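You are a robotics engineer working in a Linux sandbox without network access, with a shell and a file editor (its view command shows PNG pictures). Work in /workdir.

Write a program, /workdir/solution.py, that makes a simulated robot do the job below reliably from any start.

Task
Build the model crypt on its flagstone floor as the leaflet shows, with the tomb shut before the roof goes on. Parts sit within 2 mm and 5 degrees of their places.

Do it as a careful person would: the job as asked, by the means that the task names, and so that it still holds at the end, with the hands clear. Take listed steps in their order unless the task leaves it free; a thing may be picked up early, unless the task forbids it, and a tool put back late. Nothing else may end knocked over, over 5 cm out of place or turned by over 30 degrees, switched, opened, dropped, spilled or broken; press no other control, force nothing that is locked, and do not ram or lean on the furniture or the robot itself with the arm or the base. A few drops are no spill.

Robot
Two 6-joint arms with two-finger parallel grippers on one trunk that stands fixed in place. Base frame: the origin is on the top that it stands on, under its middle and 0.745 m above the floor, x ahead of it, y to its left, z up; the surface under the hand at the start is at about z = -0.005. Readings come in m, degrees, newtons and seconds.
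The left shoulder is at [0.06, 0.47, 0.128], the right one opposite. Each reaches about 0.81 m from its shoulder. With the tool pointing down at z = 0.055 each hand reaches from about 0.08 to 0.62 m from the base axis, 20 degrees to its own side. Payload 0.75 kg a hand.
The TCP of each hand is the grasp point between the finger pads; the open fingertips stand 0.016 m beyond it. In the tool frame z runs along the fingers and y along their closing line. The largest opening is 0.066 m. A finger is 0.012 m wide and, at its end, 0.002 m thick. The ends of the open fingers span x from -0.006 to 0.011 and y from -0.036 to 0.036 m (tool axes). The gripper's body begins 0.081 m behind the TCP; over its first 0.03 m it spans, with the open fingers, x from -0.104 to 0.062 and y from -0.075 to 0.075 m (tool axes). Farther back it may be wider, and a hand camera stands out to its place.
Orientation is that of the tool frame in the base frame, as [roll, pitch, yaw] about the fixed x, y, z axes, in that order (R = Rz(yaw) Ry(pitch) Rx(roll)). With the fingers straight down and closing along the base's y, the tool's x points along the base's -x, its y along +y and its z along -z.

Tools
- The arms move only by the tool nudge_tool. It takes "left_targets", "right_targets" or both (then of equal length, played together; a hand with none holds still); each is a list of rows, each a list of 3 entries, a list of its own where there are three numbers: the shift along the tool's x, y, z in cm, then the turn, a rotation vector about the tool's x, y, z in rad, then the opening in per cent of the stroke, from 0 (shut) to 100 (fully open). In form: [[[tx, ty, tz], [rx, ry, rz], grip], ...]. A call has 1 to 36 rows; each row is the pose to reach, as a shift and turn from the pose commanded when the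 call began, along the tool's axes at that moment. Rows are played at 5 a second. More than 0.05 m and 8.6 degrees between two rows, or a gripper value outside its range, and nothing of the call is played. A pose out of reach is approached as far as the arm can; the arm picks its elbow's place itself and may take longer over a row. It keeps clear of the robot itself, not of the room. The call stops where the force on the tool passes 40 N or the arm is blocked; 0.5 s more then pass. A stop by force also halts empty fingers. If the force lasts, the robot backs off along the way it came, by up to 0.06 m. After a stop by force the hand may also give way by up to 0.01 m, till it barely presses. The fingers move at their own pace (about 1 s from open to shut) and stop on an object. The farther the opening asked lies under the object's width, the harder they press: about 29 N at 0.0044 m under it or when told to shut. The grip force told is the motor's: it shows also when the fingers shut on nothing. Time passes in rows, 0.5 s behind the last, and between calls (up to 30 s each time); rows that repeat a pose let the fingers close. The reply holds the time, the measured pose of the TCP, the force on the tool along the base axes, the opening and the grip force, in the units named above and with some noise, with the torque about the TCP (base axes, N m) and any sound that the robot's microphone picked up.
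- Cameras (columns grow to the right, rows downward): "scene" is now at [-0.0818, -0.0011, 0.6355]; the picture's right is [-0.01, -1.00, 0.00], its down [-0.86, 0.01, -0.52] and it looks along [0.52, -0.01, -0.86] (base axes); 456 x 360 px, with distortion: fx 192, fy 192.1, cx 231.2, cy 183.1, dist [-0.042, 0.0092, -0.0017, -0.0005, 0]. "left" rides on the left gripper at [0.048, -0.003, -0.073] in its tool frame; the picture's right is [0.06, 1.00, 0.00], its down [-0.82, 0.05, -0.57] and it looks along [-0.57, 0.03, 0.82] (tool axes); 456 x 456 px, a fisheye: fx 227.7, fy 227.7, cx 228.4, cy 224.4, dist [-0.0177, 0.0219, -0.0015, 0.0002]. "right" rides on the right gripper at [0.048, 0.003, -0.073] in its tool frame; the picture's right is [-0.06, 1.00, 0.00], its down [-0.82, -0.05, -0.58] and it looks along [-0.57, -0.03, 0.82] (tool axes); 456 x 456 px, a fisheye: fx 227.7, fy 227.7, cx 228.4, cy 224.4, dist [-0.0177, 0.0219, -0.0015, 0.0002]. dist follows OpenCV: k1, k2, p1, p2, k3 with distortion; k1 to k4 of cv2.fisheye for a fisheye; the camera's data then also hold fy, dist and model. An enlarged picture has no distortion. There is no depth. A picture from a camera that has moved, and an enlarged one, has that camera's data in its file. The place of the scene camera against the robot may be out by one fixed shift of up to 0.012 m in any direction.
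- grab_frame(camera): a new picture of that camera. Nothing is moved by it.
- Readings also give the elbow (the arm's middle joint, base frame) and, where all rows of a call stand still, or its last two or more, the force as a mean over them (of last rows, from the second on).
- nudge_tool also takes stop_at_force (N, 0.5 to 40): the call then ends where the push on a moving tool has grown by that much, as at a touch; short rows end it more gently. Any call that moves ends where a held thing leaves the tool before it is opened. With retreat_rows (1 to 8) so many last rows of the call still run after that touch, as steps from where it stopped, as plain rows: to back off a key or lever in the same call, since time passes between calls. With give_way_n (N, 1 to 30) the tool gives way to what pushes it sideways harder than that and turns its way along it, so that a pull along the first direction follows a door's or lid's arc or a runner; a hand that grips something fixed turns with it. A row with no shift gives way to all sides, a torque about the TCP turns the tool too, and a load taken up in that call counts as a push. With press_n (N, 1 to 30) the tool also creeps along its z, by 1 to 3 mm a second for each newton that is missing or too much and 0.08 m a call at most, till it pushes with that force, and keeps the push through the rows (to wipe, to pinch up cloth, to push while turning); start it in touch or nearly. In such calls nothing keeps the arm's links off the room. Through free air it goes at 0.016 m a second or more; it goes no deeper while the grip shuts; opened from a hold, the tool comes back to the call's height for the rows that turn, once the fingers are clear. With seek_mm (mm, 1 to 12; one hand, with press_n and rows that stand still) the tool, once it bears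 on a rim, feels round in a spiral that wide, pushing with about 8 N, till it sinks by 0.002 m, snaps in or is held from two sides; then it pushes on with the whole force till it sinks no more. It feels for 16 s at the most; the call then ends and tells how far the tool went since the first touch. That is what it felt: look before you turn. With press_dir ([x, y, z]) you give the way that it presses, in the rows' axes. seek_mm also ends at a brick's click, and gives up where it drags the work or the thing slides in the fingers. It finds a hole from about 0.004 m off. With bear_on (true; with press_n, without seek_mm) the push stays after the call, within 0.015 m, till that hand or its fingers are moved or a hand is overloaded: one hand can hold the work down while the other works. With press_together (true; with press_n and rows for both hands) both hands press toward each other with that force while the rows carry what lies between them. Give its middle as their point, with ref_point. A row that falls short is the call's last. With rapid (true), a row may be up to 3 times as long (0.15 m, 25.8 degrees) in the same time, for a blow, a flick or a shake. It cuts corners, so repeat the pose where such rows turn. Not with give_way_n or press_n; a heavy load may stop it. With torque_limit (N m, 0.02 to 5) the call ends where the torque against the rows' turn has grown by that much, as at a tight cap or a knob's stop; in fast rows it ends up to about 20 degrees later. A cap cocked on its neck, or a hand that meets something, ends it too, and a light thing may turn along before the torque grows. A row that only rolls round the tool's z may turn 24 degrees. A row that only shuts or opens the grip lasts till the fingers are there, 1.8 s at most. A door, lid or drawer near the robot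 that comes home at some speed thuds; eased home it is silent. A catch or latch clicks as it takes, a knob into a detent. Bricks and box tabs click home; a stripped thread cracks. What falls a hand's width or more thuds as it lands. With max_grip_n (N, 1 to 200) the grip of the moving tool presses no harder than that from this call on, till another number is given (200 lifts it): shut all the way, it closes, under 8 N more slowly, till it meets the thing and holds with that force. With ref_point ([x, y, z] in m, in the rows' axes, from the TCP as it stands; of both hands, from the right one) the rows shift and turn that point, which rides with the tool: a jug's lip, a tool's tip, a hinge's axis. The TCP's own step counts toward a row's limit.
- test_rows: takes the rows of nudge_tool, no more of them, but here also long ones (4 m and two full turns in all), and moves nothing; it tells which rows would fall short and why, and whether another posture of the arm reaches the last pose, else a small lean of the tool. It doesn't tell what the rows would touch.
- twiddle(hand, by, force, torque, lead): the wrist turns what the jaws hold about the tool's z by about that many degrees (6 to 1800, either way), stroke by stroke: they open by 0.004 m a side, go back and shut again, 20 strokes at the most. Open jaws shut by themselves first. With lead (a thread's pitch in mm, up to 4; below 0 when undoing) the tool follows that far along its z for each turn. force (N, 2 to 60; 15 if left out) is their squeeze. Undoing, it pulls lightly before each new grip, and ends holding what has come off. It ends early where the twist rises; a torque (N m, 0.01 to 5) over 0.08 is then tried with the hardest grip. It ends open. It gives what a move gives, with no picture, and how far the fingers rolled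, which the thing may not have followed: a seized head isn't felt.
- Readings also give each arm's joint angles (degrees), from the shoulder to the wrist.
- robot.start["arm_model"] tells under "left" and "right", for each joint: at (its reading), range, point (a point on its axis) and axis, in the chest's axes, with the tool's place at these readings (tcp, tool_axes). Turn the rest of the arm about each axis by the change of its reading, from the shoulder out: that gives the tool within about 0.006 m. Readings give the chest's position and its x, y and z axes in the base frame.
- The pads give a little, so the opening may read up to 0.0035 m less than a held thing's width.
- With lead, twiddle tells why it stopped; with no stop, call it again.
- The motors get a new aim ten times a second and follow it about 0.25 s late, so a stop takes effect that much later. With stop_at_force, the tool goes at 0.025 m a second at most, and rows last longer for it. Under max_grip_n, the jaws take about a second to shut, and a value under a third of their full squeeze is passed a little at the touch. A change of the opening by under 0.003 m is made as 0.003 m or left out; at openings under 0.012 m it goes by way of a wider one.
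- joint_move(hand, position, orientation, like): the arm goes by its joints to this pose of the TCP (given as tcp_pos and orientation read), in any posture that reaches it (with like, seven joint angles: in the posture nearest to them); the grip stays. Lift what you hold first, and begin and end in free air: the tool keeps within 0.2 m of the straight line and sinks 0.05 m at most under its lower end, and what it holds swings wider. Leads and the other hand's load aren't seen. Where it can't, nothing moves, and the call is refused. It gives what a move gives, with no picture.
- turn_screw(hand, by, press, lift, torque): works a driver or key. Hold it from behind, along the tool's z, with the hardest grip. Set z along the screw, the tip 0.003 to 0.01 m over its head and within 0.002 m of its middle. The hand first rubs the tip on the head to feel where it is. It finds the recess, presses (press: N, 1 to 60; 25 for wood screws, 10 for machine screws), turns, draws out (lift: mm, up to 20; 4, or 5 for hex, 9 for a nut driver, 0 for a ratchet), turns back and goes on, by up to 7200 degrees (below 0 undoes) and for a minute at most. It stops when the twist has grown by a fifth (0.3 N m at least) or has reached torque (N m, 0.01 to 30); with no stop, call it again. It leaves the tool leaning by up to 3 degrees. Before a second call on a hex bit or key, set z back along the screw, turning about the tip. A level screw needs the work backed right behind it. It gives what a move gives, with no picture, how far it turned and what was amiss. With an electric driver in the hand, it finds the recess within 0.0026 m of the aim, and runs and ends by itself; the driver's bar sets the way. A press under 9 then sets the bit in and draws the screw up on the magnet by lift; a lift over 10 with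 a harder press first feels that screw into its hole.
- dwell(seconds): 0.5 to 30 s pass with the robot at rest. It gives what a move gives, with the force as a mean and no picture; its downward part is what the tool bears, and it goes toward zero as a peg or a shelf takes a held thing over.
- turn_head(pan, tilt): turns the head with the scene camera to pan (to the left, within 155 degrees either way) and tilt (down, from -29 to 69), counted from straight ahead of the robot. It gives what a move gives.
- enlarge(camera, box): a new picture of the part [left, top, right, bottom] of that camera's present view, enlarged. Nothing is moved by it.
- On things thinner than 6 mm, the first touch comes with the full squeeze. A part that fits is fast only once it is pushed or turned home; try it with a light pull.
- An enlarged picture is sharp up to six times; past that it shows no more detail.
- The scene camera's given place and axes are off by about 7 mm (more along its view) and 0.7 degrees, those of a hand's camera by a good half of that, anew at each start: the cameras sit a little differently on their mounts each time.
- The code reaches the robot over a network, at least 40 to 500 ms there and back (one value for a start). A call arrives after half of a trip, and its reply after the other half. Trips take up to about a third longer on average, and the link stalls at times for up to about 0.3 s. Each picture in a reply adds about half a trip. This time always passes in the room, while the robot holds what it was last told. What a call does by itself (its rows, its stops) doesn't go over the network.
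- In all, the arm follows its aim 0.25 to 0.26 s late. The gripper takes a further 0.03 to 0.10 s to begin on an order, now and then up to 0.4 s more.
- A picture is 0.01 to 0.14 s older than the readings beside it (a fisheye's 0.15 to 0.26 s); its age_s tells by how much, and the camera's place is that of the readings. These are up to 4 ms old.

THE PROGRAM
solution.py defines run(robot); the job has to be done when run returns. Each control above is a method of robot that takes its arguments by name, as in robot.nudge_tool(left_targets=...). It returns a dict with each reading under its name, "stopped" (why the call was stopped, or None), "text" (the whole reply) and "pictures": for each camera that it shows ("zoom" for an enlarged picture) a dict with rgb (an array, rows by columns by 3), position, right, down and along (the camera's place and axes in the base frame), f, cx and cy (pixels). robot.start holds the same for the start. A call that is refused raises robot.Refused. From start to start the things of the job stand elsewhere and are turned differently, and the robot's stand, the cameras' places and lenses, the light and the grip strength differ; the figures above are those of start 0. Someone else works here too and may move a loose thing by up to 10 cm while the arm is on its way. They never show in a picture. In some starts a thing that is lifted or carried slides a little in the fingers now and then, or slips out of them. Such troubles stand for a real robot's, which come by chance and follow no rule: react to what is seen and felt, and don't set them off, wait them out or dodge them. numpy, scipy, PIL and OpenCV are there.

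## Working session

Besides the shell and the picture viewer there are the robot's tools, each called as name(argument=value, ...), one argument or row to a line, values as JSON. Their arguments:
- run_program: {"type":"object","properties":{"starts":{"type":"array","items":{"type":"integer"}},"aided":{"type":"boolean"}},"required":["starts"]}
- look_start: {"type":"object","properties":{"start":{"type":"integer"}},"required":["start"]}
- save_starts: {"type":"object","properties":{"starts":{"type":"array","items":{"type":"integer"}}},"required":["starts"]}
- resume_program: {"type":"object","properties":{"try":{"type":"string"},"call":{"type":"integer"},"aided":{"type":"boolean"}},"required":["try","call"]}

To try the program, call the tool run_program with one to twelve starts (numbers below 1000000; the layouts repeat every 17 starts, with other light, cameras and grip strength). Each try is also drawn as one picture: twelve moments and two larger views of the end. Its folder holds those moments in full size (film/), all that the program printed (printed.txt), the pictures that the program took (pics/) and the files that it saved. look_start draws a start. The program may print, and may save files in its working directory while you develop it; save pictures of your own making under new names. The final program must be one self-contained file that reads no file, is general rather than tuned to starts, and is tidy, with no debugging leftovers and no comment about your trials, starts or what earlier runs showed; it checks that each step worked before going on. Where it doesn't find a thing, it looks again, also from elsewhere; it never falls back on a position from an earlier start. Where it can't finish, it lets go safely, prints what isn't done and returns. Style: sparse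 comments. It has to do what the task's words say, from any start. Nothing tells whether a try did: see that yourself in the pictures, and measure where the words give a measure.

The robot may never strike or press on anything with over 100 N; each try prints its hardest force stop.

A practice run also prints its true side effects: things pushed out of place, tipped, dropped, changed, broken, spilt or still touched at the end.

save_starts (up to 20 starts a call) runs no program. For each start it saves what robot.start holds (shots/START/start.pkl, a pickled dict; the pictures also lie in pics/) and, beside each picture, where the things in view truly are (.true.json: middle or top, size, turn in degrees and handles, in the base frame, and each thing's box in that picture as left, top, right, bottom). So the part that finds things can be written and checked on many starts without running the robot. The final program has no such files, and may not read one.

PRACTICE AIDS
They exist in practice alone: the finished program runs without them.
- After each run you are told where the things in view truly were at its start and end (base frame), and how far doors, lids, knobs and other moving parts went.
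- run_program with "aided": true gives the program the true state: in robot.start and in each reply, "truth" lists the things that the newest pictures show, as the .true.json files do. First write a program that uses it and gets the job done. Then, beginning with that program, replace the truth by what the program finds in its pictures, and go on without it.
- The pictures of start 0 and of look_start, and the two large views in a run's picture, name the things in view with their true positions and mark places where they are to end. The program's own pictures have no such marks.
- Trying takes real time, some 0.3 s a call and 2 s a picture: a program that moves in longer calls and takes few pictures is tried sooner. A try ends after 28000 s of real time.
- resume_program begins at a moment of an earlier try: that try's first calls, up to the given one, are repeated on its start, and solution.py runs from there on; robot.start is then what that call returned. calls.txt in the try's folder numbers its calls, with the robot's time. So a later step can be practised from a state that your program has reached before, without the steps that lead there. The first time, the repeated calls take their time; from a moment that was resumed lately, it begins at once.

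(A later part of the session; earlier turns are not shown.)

View /workdir/pics/a.png

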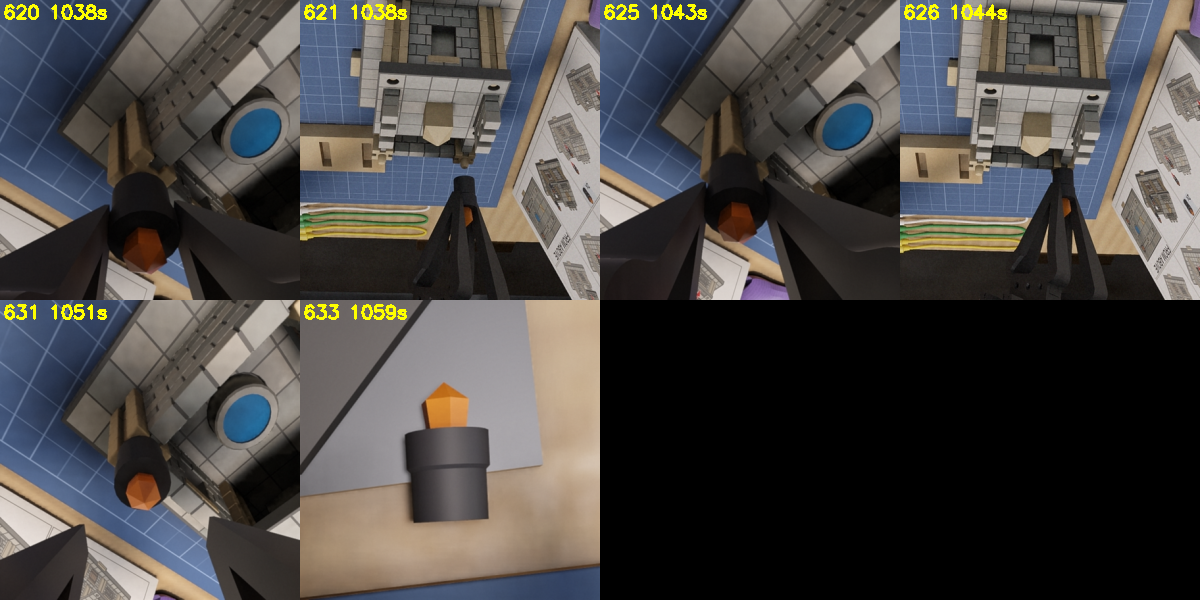

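```bash
cd /workdir && cat src/a_geom.py | sed -n 75,146p; grep -l "out of reach" runs/04*/printed.txt runs/03[5-9]*/printed.txt; cat src/z_dev.py
```

```text
    return np.asarray(v) / np.maximum(norm(v), 1e-12)[..., None]


def shifted(T, d):
    return T + pose(d) - np.eye(4)


def moved(T, d):
    """T shifted by d[:3] and turned about its own origin by d[3:], both in outer axes."""
    return pose(T[:3, 3] + d[:3], rot(d[3:]) @ T[:3, :3])


def delta(A, B):
    """The d for which moved(A, d) is B."""
    return np.r_[B[:3, 3] - A[:3, 3], rotvec(B[:3, :3] @ A[:3, :3].T)]


def blend(A, B, t):
    return moved(A, t * delta(A, B))


def wrap(a):
    return (a + math.pi) % (2 * math.pi) - math.pi


def yaw_of(T):
    return math.atan2(T[1, 0], T[0, 0])


# ---------------------------------------------------------------- kinematics

SHOULDER = {"left": np.array([0.06, 0.47, 0.128]), "right": np.array([0.06, -0.47, 0.128])}
UPPER, FORE, HAND = math.hypot(0.05955, 0.3), 0.3, 0.1997
CRANK = math.atan2(0.05955, 0.3)
LIMITS = np.array([[-150, -95, 20, -170, 12, -172], [150, 68, 172, 170, 124, 172]]) * DEG


def chain(side, q):
    """Elbow, wrist and tool pose at the six joint angles q."""
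    R = rz(q[0])
    elbow = SHOULDER[side] + UPPER * (R @ ry(q[1] + CRANK))[:, 2]
    R = R @ ry(q[1] + q[2])
    wrist = elbow + FORE * R[:, 2]
    R = R @ rz(q[3]) @ ry(q[4]) @ rz(q[5])
    return elbow, wrist, pose(wrist + HAND * R[:, 2], R)


def fk(side, q):
    return chain(side, q)[2]


def ik(side, T):
    """The joint angles for one tool pose or many. Out of reach, the arm stretches toward the pose."""
    w = T[..., :3, 3] - HAND * T[..., :3, 2] - SHOULDER[side]
    x, y, z = np.moveaxis(w, -1, 0)
    c = np.clip((norm(w) ** 2 - UPPER ** 2 - FORE ** 2) / (2 * UPPER * FORE), -1, math.cos(11 * DEG))
    bend, waist = np.arccos(c), np.arctan2(y, x)
    slope = bend + np.arctan2(np.hypot(x, y), z) - np.arctan2(FORE * np.sin(bend), UPPER + FORE * c)
    across = np.stack([-np.sin(waist), np.cos(waist), 0 * waist], -1)
    fore = np.stack([np.sin(slope) * np.cos(waist), np.sin(slope) * np.sin(waist), np.cos(slope)], -1)
    M = np.stack([np.cross(across, fore), across, fore], -2) @ T[..., :3, :3]
    return np.stack([waist, slope - bend - CRANK, bend + CRANK, np.arctan2(M[..., 1, 2], M[..., 0, 2]),
                     np.arccos(np.clip(M[..., 2, 2], -1, 1)), np.arctan2(M[..., 2, 1], -M[..., 2, 0])], -1)


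def jacobian(side, q):
    elbow, wrist, T = chain(side, q)
    across = rz(q[0])[:, 1]
    fore = rz(q[0]) @ ry(q[1] + q[2])
    axes = np.array([EZ, across, across, fore[:, 2], (fore @ rz(q[3]))[:, 1], T[:3, 2]])
    points = np.array([SHOULDER[side], SHOULDER[side], elbow, wrist, wrist, wrist])
    return np.c_[np.cross(axes, T[:3, 3] - points), axes].T
runs/045_start158/printed.txt
runs/045_start159/printed.txt
runs/038_start121/printed.txt


import pickle, time, os  #dev
np.set_printoptions(linewidth=220, suppress=True, precision=1)  #dev
U = np.r_[[MM] * 3, [DEG] * 3]  #dev
DEV = {'n': 0, 'b': None, 'cp': 0}  #dev
def clock():  #dev
    return max(a.reply['clock'] for a in DEV['b'].arms) if DEV['b'] else 0  #dev
def note(*a):  #dev
    print('%.0f' % clock(), *['%.2f' % x if isinstance(x, (float, np.floating)) else '[' + ' '.join('%.1f' % v for v in x) + ']' if isinstance(x, np.ndarray) else x for x in a], flush=True)  #dev
def keep(tag, view, b, arm, thing=None, T=None):  #dev
    DEV['n'] += 1  #dev
    pickle.dump(dict(tag=tag, view=dict(view.__dict__, soft=None), things=[(t.name, t.T, t is thing, bool(t.goal)) for t in b.bench.things], T=T, mat=(b.bench.mat, b.bench.mat_half), tool=arm and arm.T, width=arm and arm.width), open('k%03d.pkl' % DEV['n'], 'wb'))  #dev
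    return 'k%d' % DEV['n']  #dev
def moves(a, before, aims):  #dev
    import sys; names = [sys._getframe(k).f_code.co_name for k in (2, 3, 4)]  #dev
    pickle.dump(dict(side=a.side, q0=before[0], aim0=before[1], aims=np.array(aims), q=a.q, learnt=a.learnt.copy(), band=a.band(a.q), clock=a.reply['clock'], by=names, force=a.reply[a.side + '_ft_force'], torque=a.reply[a.side + '_torque'], held=a.held and a.held.name), open('moves.pkl', 'ab'))  #dev
def checkpoint(b):  #dev
    assert clock() - b.robot.start["clock"] < 2300  #dev
    arms = [{k: v for k, v in a.__dict__.items() if k not in ('robot', 'reply')} for a in b.arms]  #dev
    things = [(t.kind.name, t.name, t.T, None, GOALS.index(t.goal) if t.goal else None) for t in b.bench.things]  #dev
    pickle.dump((arms, things, dict(b.bench.__dict__, things=[], mistakes=[], lost=[]), b.head.fix), open('cp%07.1f.pkl' % clock(), 'wb'))  #dev
def resumed(b, robot, path=None):  #dev
    DEV['b'] = b  #dev
    if path or robot.start['clock'] > 1:  #dev
        arms, things, bench, b.head.fix = pickle.load(open(path or '/workdir/dev/resume.pkl', 'rb'))  #dev
        for a, d in zip(b.arms, arms): a.__dict__.update(d)  #dev
        b.bench.__dict__.update(bench); b.inspected = False  #dev
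        for kind, name, T, L, goal in things:  #dev
            t = Thing({k.name: k for k in PARTS + (FLOOR, LEAFLET, PILLAR_RACK, WALL_RACK)}[kind], T)  #dev
            t.name, t.shape, t.goal = name, WALL_SHAPES.get(name, t.shape), None if goal is None else GOALS[goal]  #dev
            t.certain = True; b.bench.things.append(t)  #dev
    return b  #dev
def mishap(b, leg): pass  #dev
_run = run  #dev
def run(robot):  #dev
    import traceback  #dev
    if robot.start['clock'] > 1: robot.start = dict(robot.dwell(seconds=1), pictures={s: robot.grab_frame(camera=s)['pictures'][s] for s in SHOULDER})  #dev
    try: _run(robot)  #dev
    except Exception: print(traceback.format_exc())  #dev
    print(' ' * 2000)  #dev
```

```bash
cd /workdir && cat src/b_view.py src/c_shape.py src/e_fit.py
```

```text
# ---------------------------------------------------------------- pictures

class View:
    """An undistorted picture and the pose T of its camera."""

    def __init__(self, picture):
        self.rgb = np.ascontiguousarray(picture["rgb"])
        self.f, self.c = picture["f"], np.array([picture["cx"], picture["cy"]])
        u, _, vt = np.linalg.svd(np.c_[picture["right"], picture["down"], picture["along"]])
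        self.T = pose(picture["position"], u @ vt)
        self.size = np.array(self.rgb.shape[1::-1])
        self.soft = cv2.GaussianBlur(self.rgb.astype(np.float32), (0, 0), 0.6)
        self.grain = 1 + 0.7 * float(np.percentile(norm(self.soft[2::5, ::5] - self.soft[:-2:5, ::5]), 30))

    def lines(self):
        """The pixels that lie on edges, and how distinct these are."""
        power = np.hypot(*[norm(cv2.Scharr(self.soft, -1, i, 1 - i, scale=1 / 32)) for i in (0, 1)])
        power /= self.grain + self.soft.mean(2) / 80
        v, u = np.nonzero(cv2.Canny(self.soft.astype(np.uint8), 20, 30) * (power > 1.5))
        return np.c_[u, v], 1 / (1 + (4 / power[v, u]) ** 2)

    def project(self, pts):
        p = (pts - self.T[:3, 3]) @ self.T[:3, :3]
        return self.c + self.f * p[..., :2] / np.maximum(p[..., 2:], 1e-3)

    def rays(self, uv):
        d = (np.asarray(uv, float) - self.c) / self.f
        return np.concatenate([d, np.ones_like(d[..., :1])], -1) @ self.T[:3, :3].T

    def on_level(self, uv, z):
        d = self.rays(uv)
        return self.T[:3, 3] + d * (z - self.T[2, 3]) / d[..., 2:]

    def stood(self, T, z):
        """T set upright, and slid along the line of sight to the height z."""
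        return pose(self.on_level(self.project(T[:3, 3]), z), rz(yaw_of(T)))

    def holds(self, uv, margin=2):
        return np.all((uv > margin) & (uv < self.size - 1 - margin), -1)


def sample(image, uv):
    flat = np.ascontiguousarray(uv, np.float32).reshape(-1, 2)
    n = len(flat)
    grid = np.pad(flat, ((0, -n % 512 if n else 512), (0, 0))).reshape(-1, 512, 2)
    out = cv2.remap(image, grid, None, cv2.INTER_LINEAR, borderMode=cv2.BORDER_REPLICATE)
    return out.reshape(-1, *image.shape[2:])[:n].reshape(uv.shape[:-1] + image.shape[2:])


def stitch(tiles):
    """One picture from enlargements that were taken from the same camera pose."""
    f = float(np.median([t["f"] for t in tiles]))
    spans = np.array([[(np.array(p) - (t["cx"], t["cy"])) * f / t["f"] for p in ((0, 0), t["rgb"].shape[1::-1])]
                      for t in tiles])
    low = np.floor(spans[:, 0].min(0))
    size = tuple(int(n) for n in spans[:, 1].max(0) - low)
    total = np.zeros(size[::-1] + (4,), np.float32)
    for t, span in zip(tiles, spans):
        ramps = [np.clip(np.minimum(np.arange(n), np.arange(n)[::-1]) - 1, 0, 8) for n in t["rgb"].shape[:2]]
        weight = np.outer(*ramps)[..., None].astype(np.float32)
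        M = np.c_[np.eye(2) * f / t["f"], span[0] - low]
        total += cv2.warpAffine(np.concatenate([t["rgb"] * weight, weight], 2), M, size)
    for reach, weight in ((5, 1e-2), (15, 1e-4), (61, 1e-6)):
        total += weight * cv2.GaussianBlur(total, (reach, reach), 0)
    total += 1e-8 * total.mean((0, 1))
    rgb = np.dstack([(total[..., k] / total[..., 3]).round().astype(np.uint8) for k in range(3)])
    return dict(tiles[0], rgb=rgb, f=f, cx=-low[0], cy=-low[1])


# ---------------------------------------------------------------- shapes

FINE, CREASE, OUTLINE = -1, 0, 1
COLOURS = ("stone", "sand", "dark", "flame", "water", "gold", "mat", "any", "shaded stone", "shaded sand", "paper")
# Columns of the marks along a shape's edges, and of the spots on its faces.
PLACE, TANGENT, FACE_A, FACE_B, DARK, STYLE = *(slice(k, k + 3) for k in range(0, 15, 3)), 15
NORMAL, COLOUR = slice(3, 6), 6


def shaded(colour, normal):
    """Stone and sand look darker and warmer on faces that don't look up."""
    return (colour + 8 * np.isin(colour, (0, 1)) * (normal[:, 2] < 0.6)).astype(int)


class Shape:
    """Convex solids and visible edges, given in mm and kept in m."""

    def __init__(self):
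        self.planes, self.corners, self.edges, self.spots, self.cache = [], [], [], np.zeros((0, 7)), {}

    def edge(self, a, b, n1=EZ, n2=None, dark=(0, 0, 0), style=CREASE):
        """dark points to the darker side if that is known."""
        self.edges.append(np.r_[np.multiply(a, MM), np.multiply(b, MM), n1, n1 if n2 is None else n2, dark, style])

    def patch(self, ring, normal=EZ, inside=0, colour=None, style=CREASE):
        """A flat outline whose inside is darker (1), lighter (-1) or either (0)."""
        ring = np.array(ring, float)
        for a, b in zip(ring, np.roll(ring, -1, 0)):
            side = unit(np.cross(normal, b - a))
            self.edge(a, b, normal, dark=side * inside * np.sign(side @ (ring.mean(0) - a)), style=style)
        if colour:
            self.paint(ring, normal, colour)

    def paint(self, ring, normal, colour):
        """Spreads spots of a colour over a face, in place of those that were there."""
        sides = np.roll(ring, -1, 0) - ring
        inward = unit(np.cross(normal, sides))
        inward *= np.sign(np.sum(inward * (ring.mean(0) - ring), 1))[:, None]

        def depth(pts):
            return (pts @ inward.T - np.sum(inward * ring, 1)).min(1) - 3 * np.abs((pts - ring[0]) @ normal)

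        reach = norm(ring - ring.mean(0)).max()
        steps = np.arange(-12, 13) * max(2.5, reach / 12)
        u = unit(sides[np.argmax(norm(sides))])
        pts = (ring.mean(0) + steps[:, None, None] * u + steps[:, None] * np.cross(normal, u)).reshape(-1, 3)
        pts = pts[depth(pts) > 0.9]
        fresh = np.c_[pts * MM, np.tile(np.r_[normal, COLOURS.index(colour)], (len(pts), 1))]
        self.spots = np.r_[self.spots[depth(self.spots[:, PLACE] / MM) < -1.5], fresh]

    def loft(self, *rings, colour=None, smooth=False, lines=True, skip=()):
        """The convex solid through rings of equally many corners; skip lists rings that show no edge."""
        rings = np.array(rings, float)
        middle, n = rings.mean((0, 1)), rings.shape[1]

        def face(pts):
            normal = unit(np.cross(pts - pts[0], np.roll(pts, -1, 0) - pts[0]).sum(0))
            normal *= np.sign(normal @ (pts.mean(0) - middle))
            planes.append(np.r_[normal, (rings @ normal).max() * MM])
            if colour:
                self.paint(pts, normal, colour)
            return normal

        planes = []
        bands = [[face(rings[0])] * n]
        for a, b in zip(rings, rings[1:]):
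            bands.append([face(np.array([a[i - 1], a[i], b[i], b[i - 1]])) for i in range(n)])
        bands.append([face(rings[-1])] * n)
        for k, i in itertools.product(range(len(rings) * lines), range(n)):
            if k not in skip:
                soft = bands[k][i] @ bands[k + 1][i] > 0.85
                self.edge(rings[k, i - 1], rings[k, i], bands[k][i], bands[k + 1][i], style=OUTLINE * soft)
            if k:
                self.edge(rings[k - 1, i], rings[k, i], bands[k][i], bands[k][(i + 1) % n], style=OUTLINE * smooth)
        self.planes.append(np.array(planes))
        self.corners.append(rings.reshape(-1, 3) * MM)
        return self

    def box(self, x, y, z, **how):
        return self.loft(*[[(x[0], y[0], h), (x[1], y[0], h), (x[1], y[1], h), (x[0], y[1], h)] for h in z], **how)

    def add(self, shape, T):
        e, R = np.array(shape.edges), T[:3, :3].T
        self.edges += list(np.c_[apply(T, e[:, :3]), apply(T, e[:, 3:6]), e[:, 6:15] @ np.kron(np.eye(3), R), e[:, 15]])
        self.planes += [np.c_[p[:, :3] @ R, p[:, 3] + p[:, :3] @ R @ T[:3, 3]] for p in shape.planes]
        self.corners += [apply(T, corners) for corners in shape.corners]
        return self

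    def done(self):
        self.vertices = np.concatenate(self.corners)
        self.low, self.high = self.vertices.min(0), self.vertices.max(0)
        self.middle, self.radius = (self.low + self.high) / 2, norm(self.high - self.low) / 2
        return self

    def marks(self, spacing):
        level = round(2 * math.log2(max(spacing, 0.4 * MM) / MM))
        if level not in self.cache:
            e = np.array(self.edges)
            count = np.maximum(np.round(norm(e[:, 3:6] - e[:, :3]) / (MM * 2 ** (level / 2))), 1).astype(int)
            t = np.concatenate([(np.arange(n) + 0.5) / n for n in count])[:, None]
            e = np.repeat(e, count, 0)
            self.cache[level] = np.c_[e[:, :3] * (1 - t) + e[:, 3:6] * t, unit(e[:, 3:6] - e[:, :3]), e[:, 6:]]
        return self.cache[level]

    def hides(self, eye, pts, grow=-0.08 * MM):
        """Which of the points lie behind this shape as seen from eye (all in its own frame)."""
        d = pts - eye
        t = np.clip(d @ (self.middle - eye) / np.sum(d * d, 1), 0, 1)
        near = np.flatnonzero(norm(eye + d * t[:, None] - self.middle) < self.radius + abs(grow))
        hidden = np.zeros(len(pts), bool)
        for planes in self.planes if len(near) else ():
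            room = (planes[:, 3] + grow - planes[:, :3] @ eye)[:, None]
            rate = planes[:, :3] @ d[near].T + 1e-15
            t = room / rate
            hidden[near] |= np.where(rate < 0, t, 0).max(0) < np.where(rate > 0, t, 1).min(0)
        return hidden

    def distance(self, pts):
        """A lower bound of each point's distance from the shape; negative inside."""
        return np.min([(p[:, :3] @ pts.T - p[:, 3:]).max(0) for p in self.planes], 0)

    def seen(self, eye, spacing):
        m = self.marks(spacing)
        sight = unit(eye - m[:, PLACE])
        a, b = np.sum(sight * m[:, FACE_A], 1), np.sum(sight * m[:, FACE_B], 1)
        m = m[np.where(m[:, STYLE] == OUTLINE, a * b < 0, np.maximum(a, b) > 0.1)]
        return m[~self.hides(eye, m[:, PLACE])]

    def spots_seen(self, eye):
        s = self.spots[np.sum(unit(eye - self.spots[:, PLACE]) * self.spots[:, NORMAL], 1) > 0.25]
        return s[~self.hides(eye, s[:, PLACE])]

    def sketch(self, sight, R):
        """64 marks and 32 spots that show when the shape is turned by R: offset, tangent, colour or -1."""
        key = tuple(np.round(5 * unit(sight @ R)))
        if key not in self.cache:
            eye = sight @ R + self.middle
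            marks, spots = self.seen(eye, self.radius / 14), self.spots_seen(eye)
            marks, spots = thinned(marks[marks[:, STYLE] != FINE], 64), thinned(spots[np.argsort(spots[:, COLOUR])], 32)
            rows = np.zeros((96, 7)) - np.eye(7)[COLOUR]
            rows[:len(marks), :COLOUR] = np.c_[marks[:, PLACE] - self.middle, marks[:, TANGENT]]
            rows[64:64 + len(spots)] = np.c_[spots[:, PLACE] - self.middle, spots[:, NORMAL], spots[:, COLOUR]]
            self.cache[key] = rows
        rows = self.cache[key]
        ways, colours = rows[:, TANGENT] @ R.T, rows[:, COLOUR]
        return np.c_[rows[:, PLACE] @ R.T, ways * (colours < 0)[:, None], shaded(colours, ways)]


def thinned(rows, count):
    return rows[np.linspace(0, len(rows) - 1, min(count, len(rows))).astype(int)]


def oblong(w, d, z, at=(0, 0)):
    return [(at[0] + x * w / 2, at[1] + y * d / 2, z) for x, y in ((-1, -1), (1, -1), (1, 1), (-1, 1))]


def circle(r, z, at=(0, 0), n=24):
    return [(at[0] + r * math.cos(a), at[1] + r * math.sin(a), z) for a in np.arange(n) * 2 * math.pi / n]


def upright(x, z, y):
    return [(x[0], y, z[0]), (x[1], y, z[0]), (x[1], y, z[1]), (x[0], y, z[1])]


# ---------------------------------------------------------------- fitting shapes to edges

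def spread(shift, turn, axes=None):
    """Square root of a pose covariance, from deviations in mm and degrees along the given axes."""
    axes = np.eye(3) if axes is None else axes
    return np.kron(np.eye(2), axes) * np.r_[np.ones(3) * shift * MM, np.ones(3) * turn * DEG]


def carried(L, arm):
    """The spread L of a rigid motion, taken at a point that lies arm away."""
    return np.r_[L[:3] + np.cross(L[3:].T, arm).T, L[3:]]


def root(C):
    w, v = np.linalg.eigh(C)
    return v * np.sqrt(np.maximum(w, 0))


def compact(L):
    return root(L @ L.T)


def covered(eye, pts, cover):
    """Which points are hidden by the cover, a list of shapes with their poses and margins."""
    hidden = np.zeros(len(pts), bool)
    if len(pts):
        axis = unit(pts.mean(0) - eye)
        cone = math.acos(min((unit(pts - eye) @ axis).min(), 1))
        for shape, T, grow in cover:
            d = apply(T, shape.middle) - eye
            far = math.sqrt(d @ d)
            if d @ axis > far * math.cos(cone + math.asin(min(1.1 * shape.radius / far, 1))):
                hidden |= shape.hides((eye - T[:3, 3]) @ T[:3, :3], (pts - T[:3, 3]) @ T[:3, :3], grow)
    return hidden


def purity(view, thing, T, cover):
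    """The share of the lines within the thing's outline at T that are its own."""
    eye, shape = view.T[:3, 3], thing.shape
    pixel = norm(apply(T, shape.middle) - eye) / view.f
    marks = apply(T, shape.seen(apply(inv(T), eye), 2 * pixel)[:, PLACE])
    drawn, (uv, weight) = view.project(marks), view.lines
    near = np.all((uv > drawn.min(0) - 3) & (uv < drawn.max(0) + 3), 1)
    gap, nearest = cKDTree(drawn).query(uv[near])
    rays = unit(view.rays(uv[near]))
    own, inside = gap < 1.5 + 0.6 * MM / pixel, covered(eye, eye + 2 * rays, [(shape, T, 0)])
    weight = weight[near] * ~covered(eye, eye + rays * norm(marks[nearest] - eye)[:, None], cover)
    return min((weight @ own + 5) / (weight @ (own | inside) + 5) / thing.kind.drawn, 1)


class Edges:
    """The edges that a picture shows across the visible marks of a shape at the pose T."""

    def __init__(self, view, shape, T, reach, cover=(), count=500):
        eye = view.T[:3, 3]
        pixel = norm(apply(T, shape.middle) - eye) / view.f
        m = shape.seen(apply(inv(T), eye), max(3 * pixel, shape.radius / 60))
        pts = apply(T, m[:, PLACE])
        uv = view.project(pts)
        along = view.project(pts + m[:, TANGENT] @ T[:3, :3].T * pixel) - uv
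        keep = view.holds(uv, 3) & ((pts - eye) @ view.T[:3, 2] > 0.02) & (norm(along) > 0.12)
        keep[keep] = ~covered(eye, pts[keep], cover)
        self.share = keep.sum() / max(len(m), 1)
        keep = thinned(np.flatnonzero(keep), count)
        self.n, self.reach = len(keep), reach
        self.marks, self.uv, pts, along = m[keep], uv[keep], pts[keep], along[keep]
        self.weight, along = np.minimum(norm(along), 1), unit(along)
        self.normal = np.c_[-along[:, 1], along[:, 0]]
        p = (pts - eye) @ view.T[:3, :3]
        g = np.c_[self.normal, -np.sum(self.normal * p[:, :2], 1) / p[:, 2]] * view.f / p[:, 2:] @ view.T[:3, :3].T
        self.J = np.c_[g, np.cross(pts - T[:3, 3], g)]
        dark = np.sign(np.sum(g * (self.marks[:, DARK] @ T[:3, :3].T), 1))
        self.at, self.strength = self.scan(view, along, dark)

    def scan(self, view, along, dark):
        """How far from each mark the strongest edges lie, and how strong they are."""
        s = np.arange(-self.reach - 2, self.reach + 3)
        grid = self.uv[:, None, None] + s[:, None] * self.normal[:, None, None]
        rows = sample(view.soft, grid + np.array([-1.5, 0, 1.5])[:, None, None] * along[:, None, None])
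        profile = rows.mean(1)
        slope = (profile[:, 2:] - profile[:, :-2]) / 2
        power = norm(slope)
        lengthwise = norm(rows[:, 2, 2:-2] - rows[:, 0, 2:-2]) / 3
        a, b, c = power[:, :-2], power[:, 1:-1], power[:, 2:]
        peak = (b > a) & (b >= c) & (slope[:, 1:-1].sum(2) * dark[:, None] <= 0)
        faint = view.grain + profile[:, 2:-2].mean(2) / 80
        strength = peak * b ** 2 / (b ** 2 + faint ** 2 + 3 * lengthwise ** 2) * (0.7 + 0.3 * b / (b + 15))
        halo = cv2.dilate(np.ascontiguousarray(b), np.ones((1, 9))) if self.n else b
        strength *= np.minimum(1, 4 * b / (halo + 1e-6))
        where = s[2:-2] + (a - c) / np.minimum(2 * (a - 2 * b + c), -1e-6) * peak
        top = np.argsort(-strength, 1)[:, :3 + self.reach // 3]
        return np.take_along_axis(where, top, 1), np.take_along_axis(strength, top, 1)

    def even_out(self):
        """Gives more weight to the few marks that alone tell something about the pose."""
        leverage = np.sum(self.J @ np.linalg.pinv(self.J.T * self.weight @ self.J, 1e-9) * self.J, 1)
        weight = self.weight * np.clip(leverage / np.median(leverage), 0.7, 8)
        self.weight = weight * self.weight.sum() / weight.sum()
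        return self

    def support(self, d, blur):
        return self.strength * np.exp(-0.5 * ((self.at - (self.J @ d)[:, None]) / blur) ** 2)

    def scores(self, D, blur):
        s = np.arange(-2 * self.reach - 1, 2 * self.reach + 2, dtype=np.float32) / 2
        table = (self.strength[..., None] * np.exp(-0.5 * ((self.at[..., None] - s) / blur) ** 2)).max(1)
        table[:, [0, -1]] = 0
        column = np.clip(2 * (self.J @ D) + len(s) // 2 + 0.5, 0, len(s) - 1).astype(int)
        return self.weight @ np.take_along_axis(table, column, 1)

    def equations(self, d, blur):
        w = self.support(d, blur)
        total = w.sum(1)
        aim = (w * self.at).sum(1) / (total + 1e-9)
        JW = self.J.T * self.weight * total / (total + 0.25)
        return JW @ self.J, JW @ aim


class Fit:
    """The pose near T, within the spread L, at which a shape's edges lie best on those of the pictures.

    sights lists pairs of a view and what covers it. share is the part of the edges that is in sight, and score
    the part of those that was found; sureness leaves out the fine joints, which also match one stone farther on.
    """

    PULL = 0.004

    def __init__(self, shape, T, L, sights, search=True, even=False):
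        self.shape, self.T, self.L, self.sights, self.even = shape, T, L, sights, even
        self.score, self.sureness, self.share, self.n = 0.0, 0.0, 0.0, 0
        self.x, self.found, self.edges, self.hits = np.zeros(L.shape[1]), [], None, None
        if search and self.gather(4, 300):
            self.search()
        self.refine()

    def gather(self, reach, count):
        T = moved(self.T, self.L @ self.x)
        found = [Edges(view, self.shape, T, reach, cover, count) for view, cover in self.sights]
        self.found = [e.even_out() if self.even else e for e in found if e.n >= 8]
        return self.found

    @property
    def total(self):
        return sum(e.weight.sum() for e in self.found)

    def support(self, y):
        return sum(e.weight @ e.support(self.L @ (y - self.x), 1.0).max(1) for e in self.found) / self.total

    def settle(self, y, blurs):
        L, x = self.L, self.x
        for blur in blurs:
            H, b = map(sum, zip(*[e.equations(L @ (y - x), blur) for e in self.found]))
            H, b = L.T @ H @ L / (2 * blur) ** 2, L.T @ b / (2 * blur) ** 2
            y = np.linalg.solve(H + np.eye(len(x)), b + H @ x)
        return y, H + np.eye(len(x))

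    def fittest(self, Y, blur, metric):
        """Up to 20 of the columns of Y that match best and differ from each other."""
        value = sum(e.scores(self.L @ (Y - self.x[:, None]), blur) for e in self.found) / self.total
        Y = Y[:, np.argsort(self.PULL * np.sum(Y * Y, 0) - value)[:300]]
        Z, elite = Y.T @ root(metric), []
        free = np.ones(len(Z), bool)
        while free.any() and len(elite) < 20:
            elite.append(np.argmax(free))
            free &= norm(Z - Z[elite[-1]]) > 0.8 * blur
        return Y[:, elite]

    def search(self):
        L, size, rng = self.L, len(self.x), np.random.default_rng(0)
        width = np.eye(size)
        for _ in range(2):
            doubt = max(np.percentile(norm(e.J @ L @ width), 85) for e in self.found)
            if doubt < 1.2 or not self.gather(int(min(3 * doubt + 3, 60)), 300):
                return
            Y = self.x[:, None] + 1.2 * width @ rng.normal(size=(size, 1200))
            Y[:, 0] = self.x
            metric = sum((e.J @ L).T @ (e.J @ L) for e in self.found) / sum(e.n for e in self.found)
            for blur in np.geomspace(np.clip(doubt / 3, 1.5, 5), 1.2, 4):
                top = self.fittest(Y, blur, metric)
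                jitter = root(inv(4 * np.eye(size) + metric * 3 / blur ** 2))
                Y = np.c_[top, np.repeat(top, 30, 1) + jitter @ rng.normal(size=(size, 30 * top.shape[1]))]
            self.x = max((self.settle(y, (2, 1.5, 1.2, 1))[0] for y in top.T[:8]),
                         key=lambda y: self.support(y) - self.PULL * y @ y)
            width = root(inv(np.eye(size) + metric * 40 / doubt ** 2))

    def refine(self):
        for blurs in ((2, 1.5, 1.2, 1), (1, 0.8, 0.7, 0.7)):
            if not self.gather(5, 700):
                return
            y, H = self.settle(self.x, blurs)
            self.hits = self.found[0].support(self.L @ (y - self.x), 1.0).max(1)
            score, self.x = self.support(y), y
        self.T, self.L = moved(self.T, self.L @ self.x), self.L @ root(inv(H))
        self.score, self.edges = score, self.found[0]
        self.n, self.share = sum(e.n for e in self.found), max(e.share for e in self.found)
        bold = self.edges.weight * (self.edges.marks[:, STYLE] != FINE)
        self.sureness = (bold @ self.hits + 8) / (bold.sum() + 20)


def best(fits, lead=0.0):
    """The best of the fits, the first being given a lead."""
    return max(fits, key=lambda fit: fit.score + lead * (fit is fits[0]))
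```

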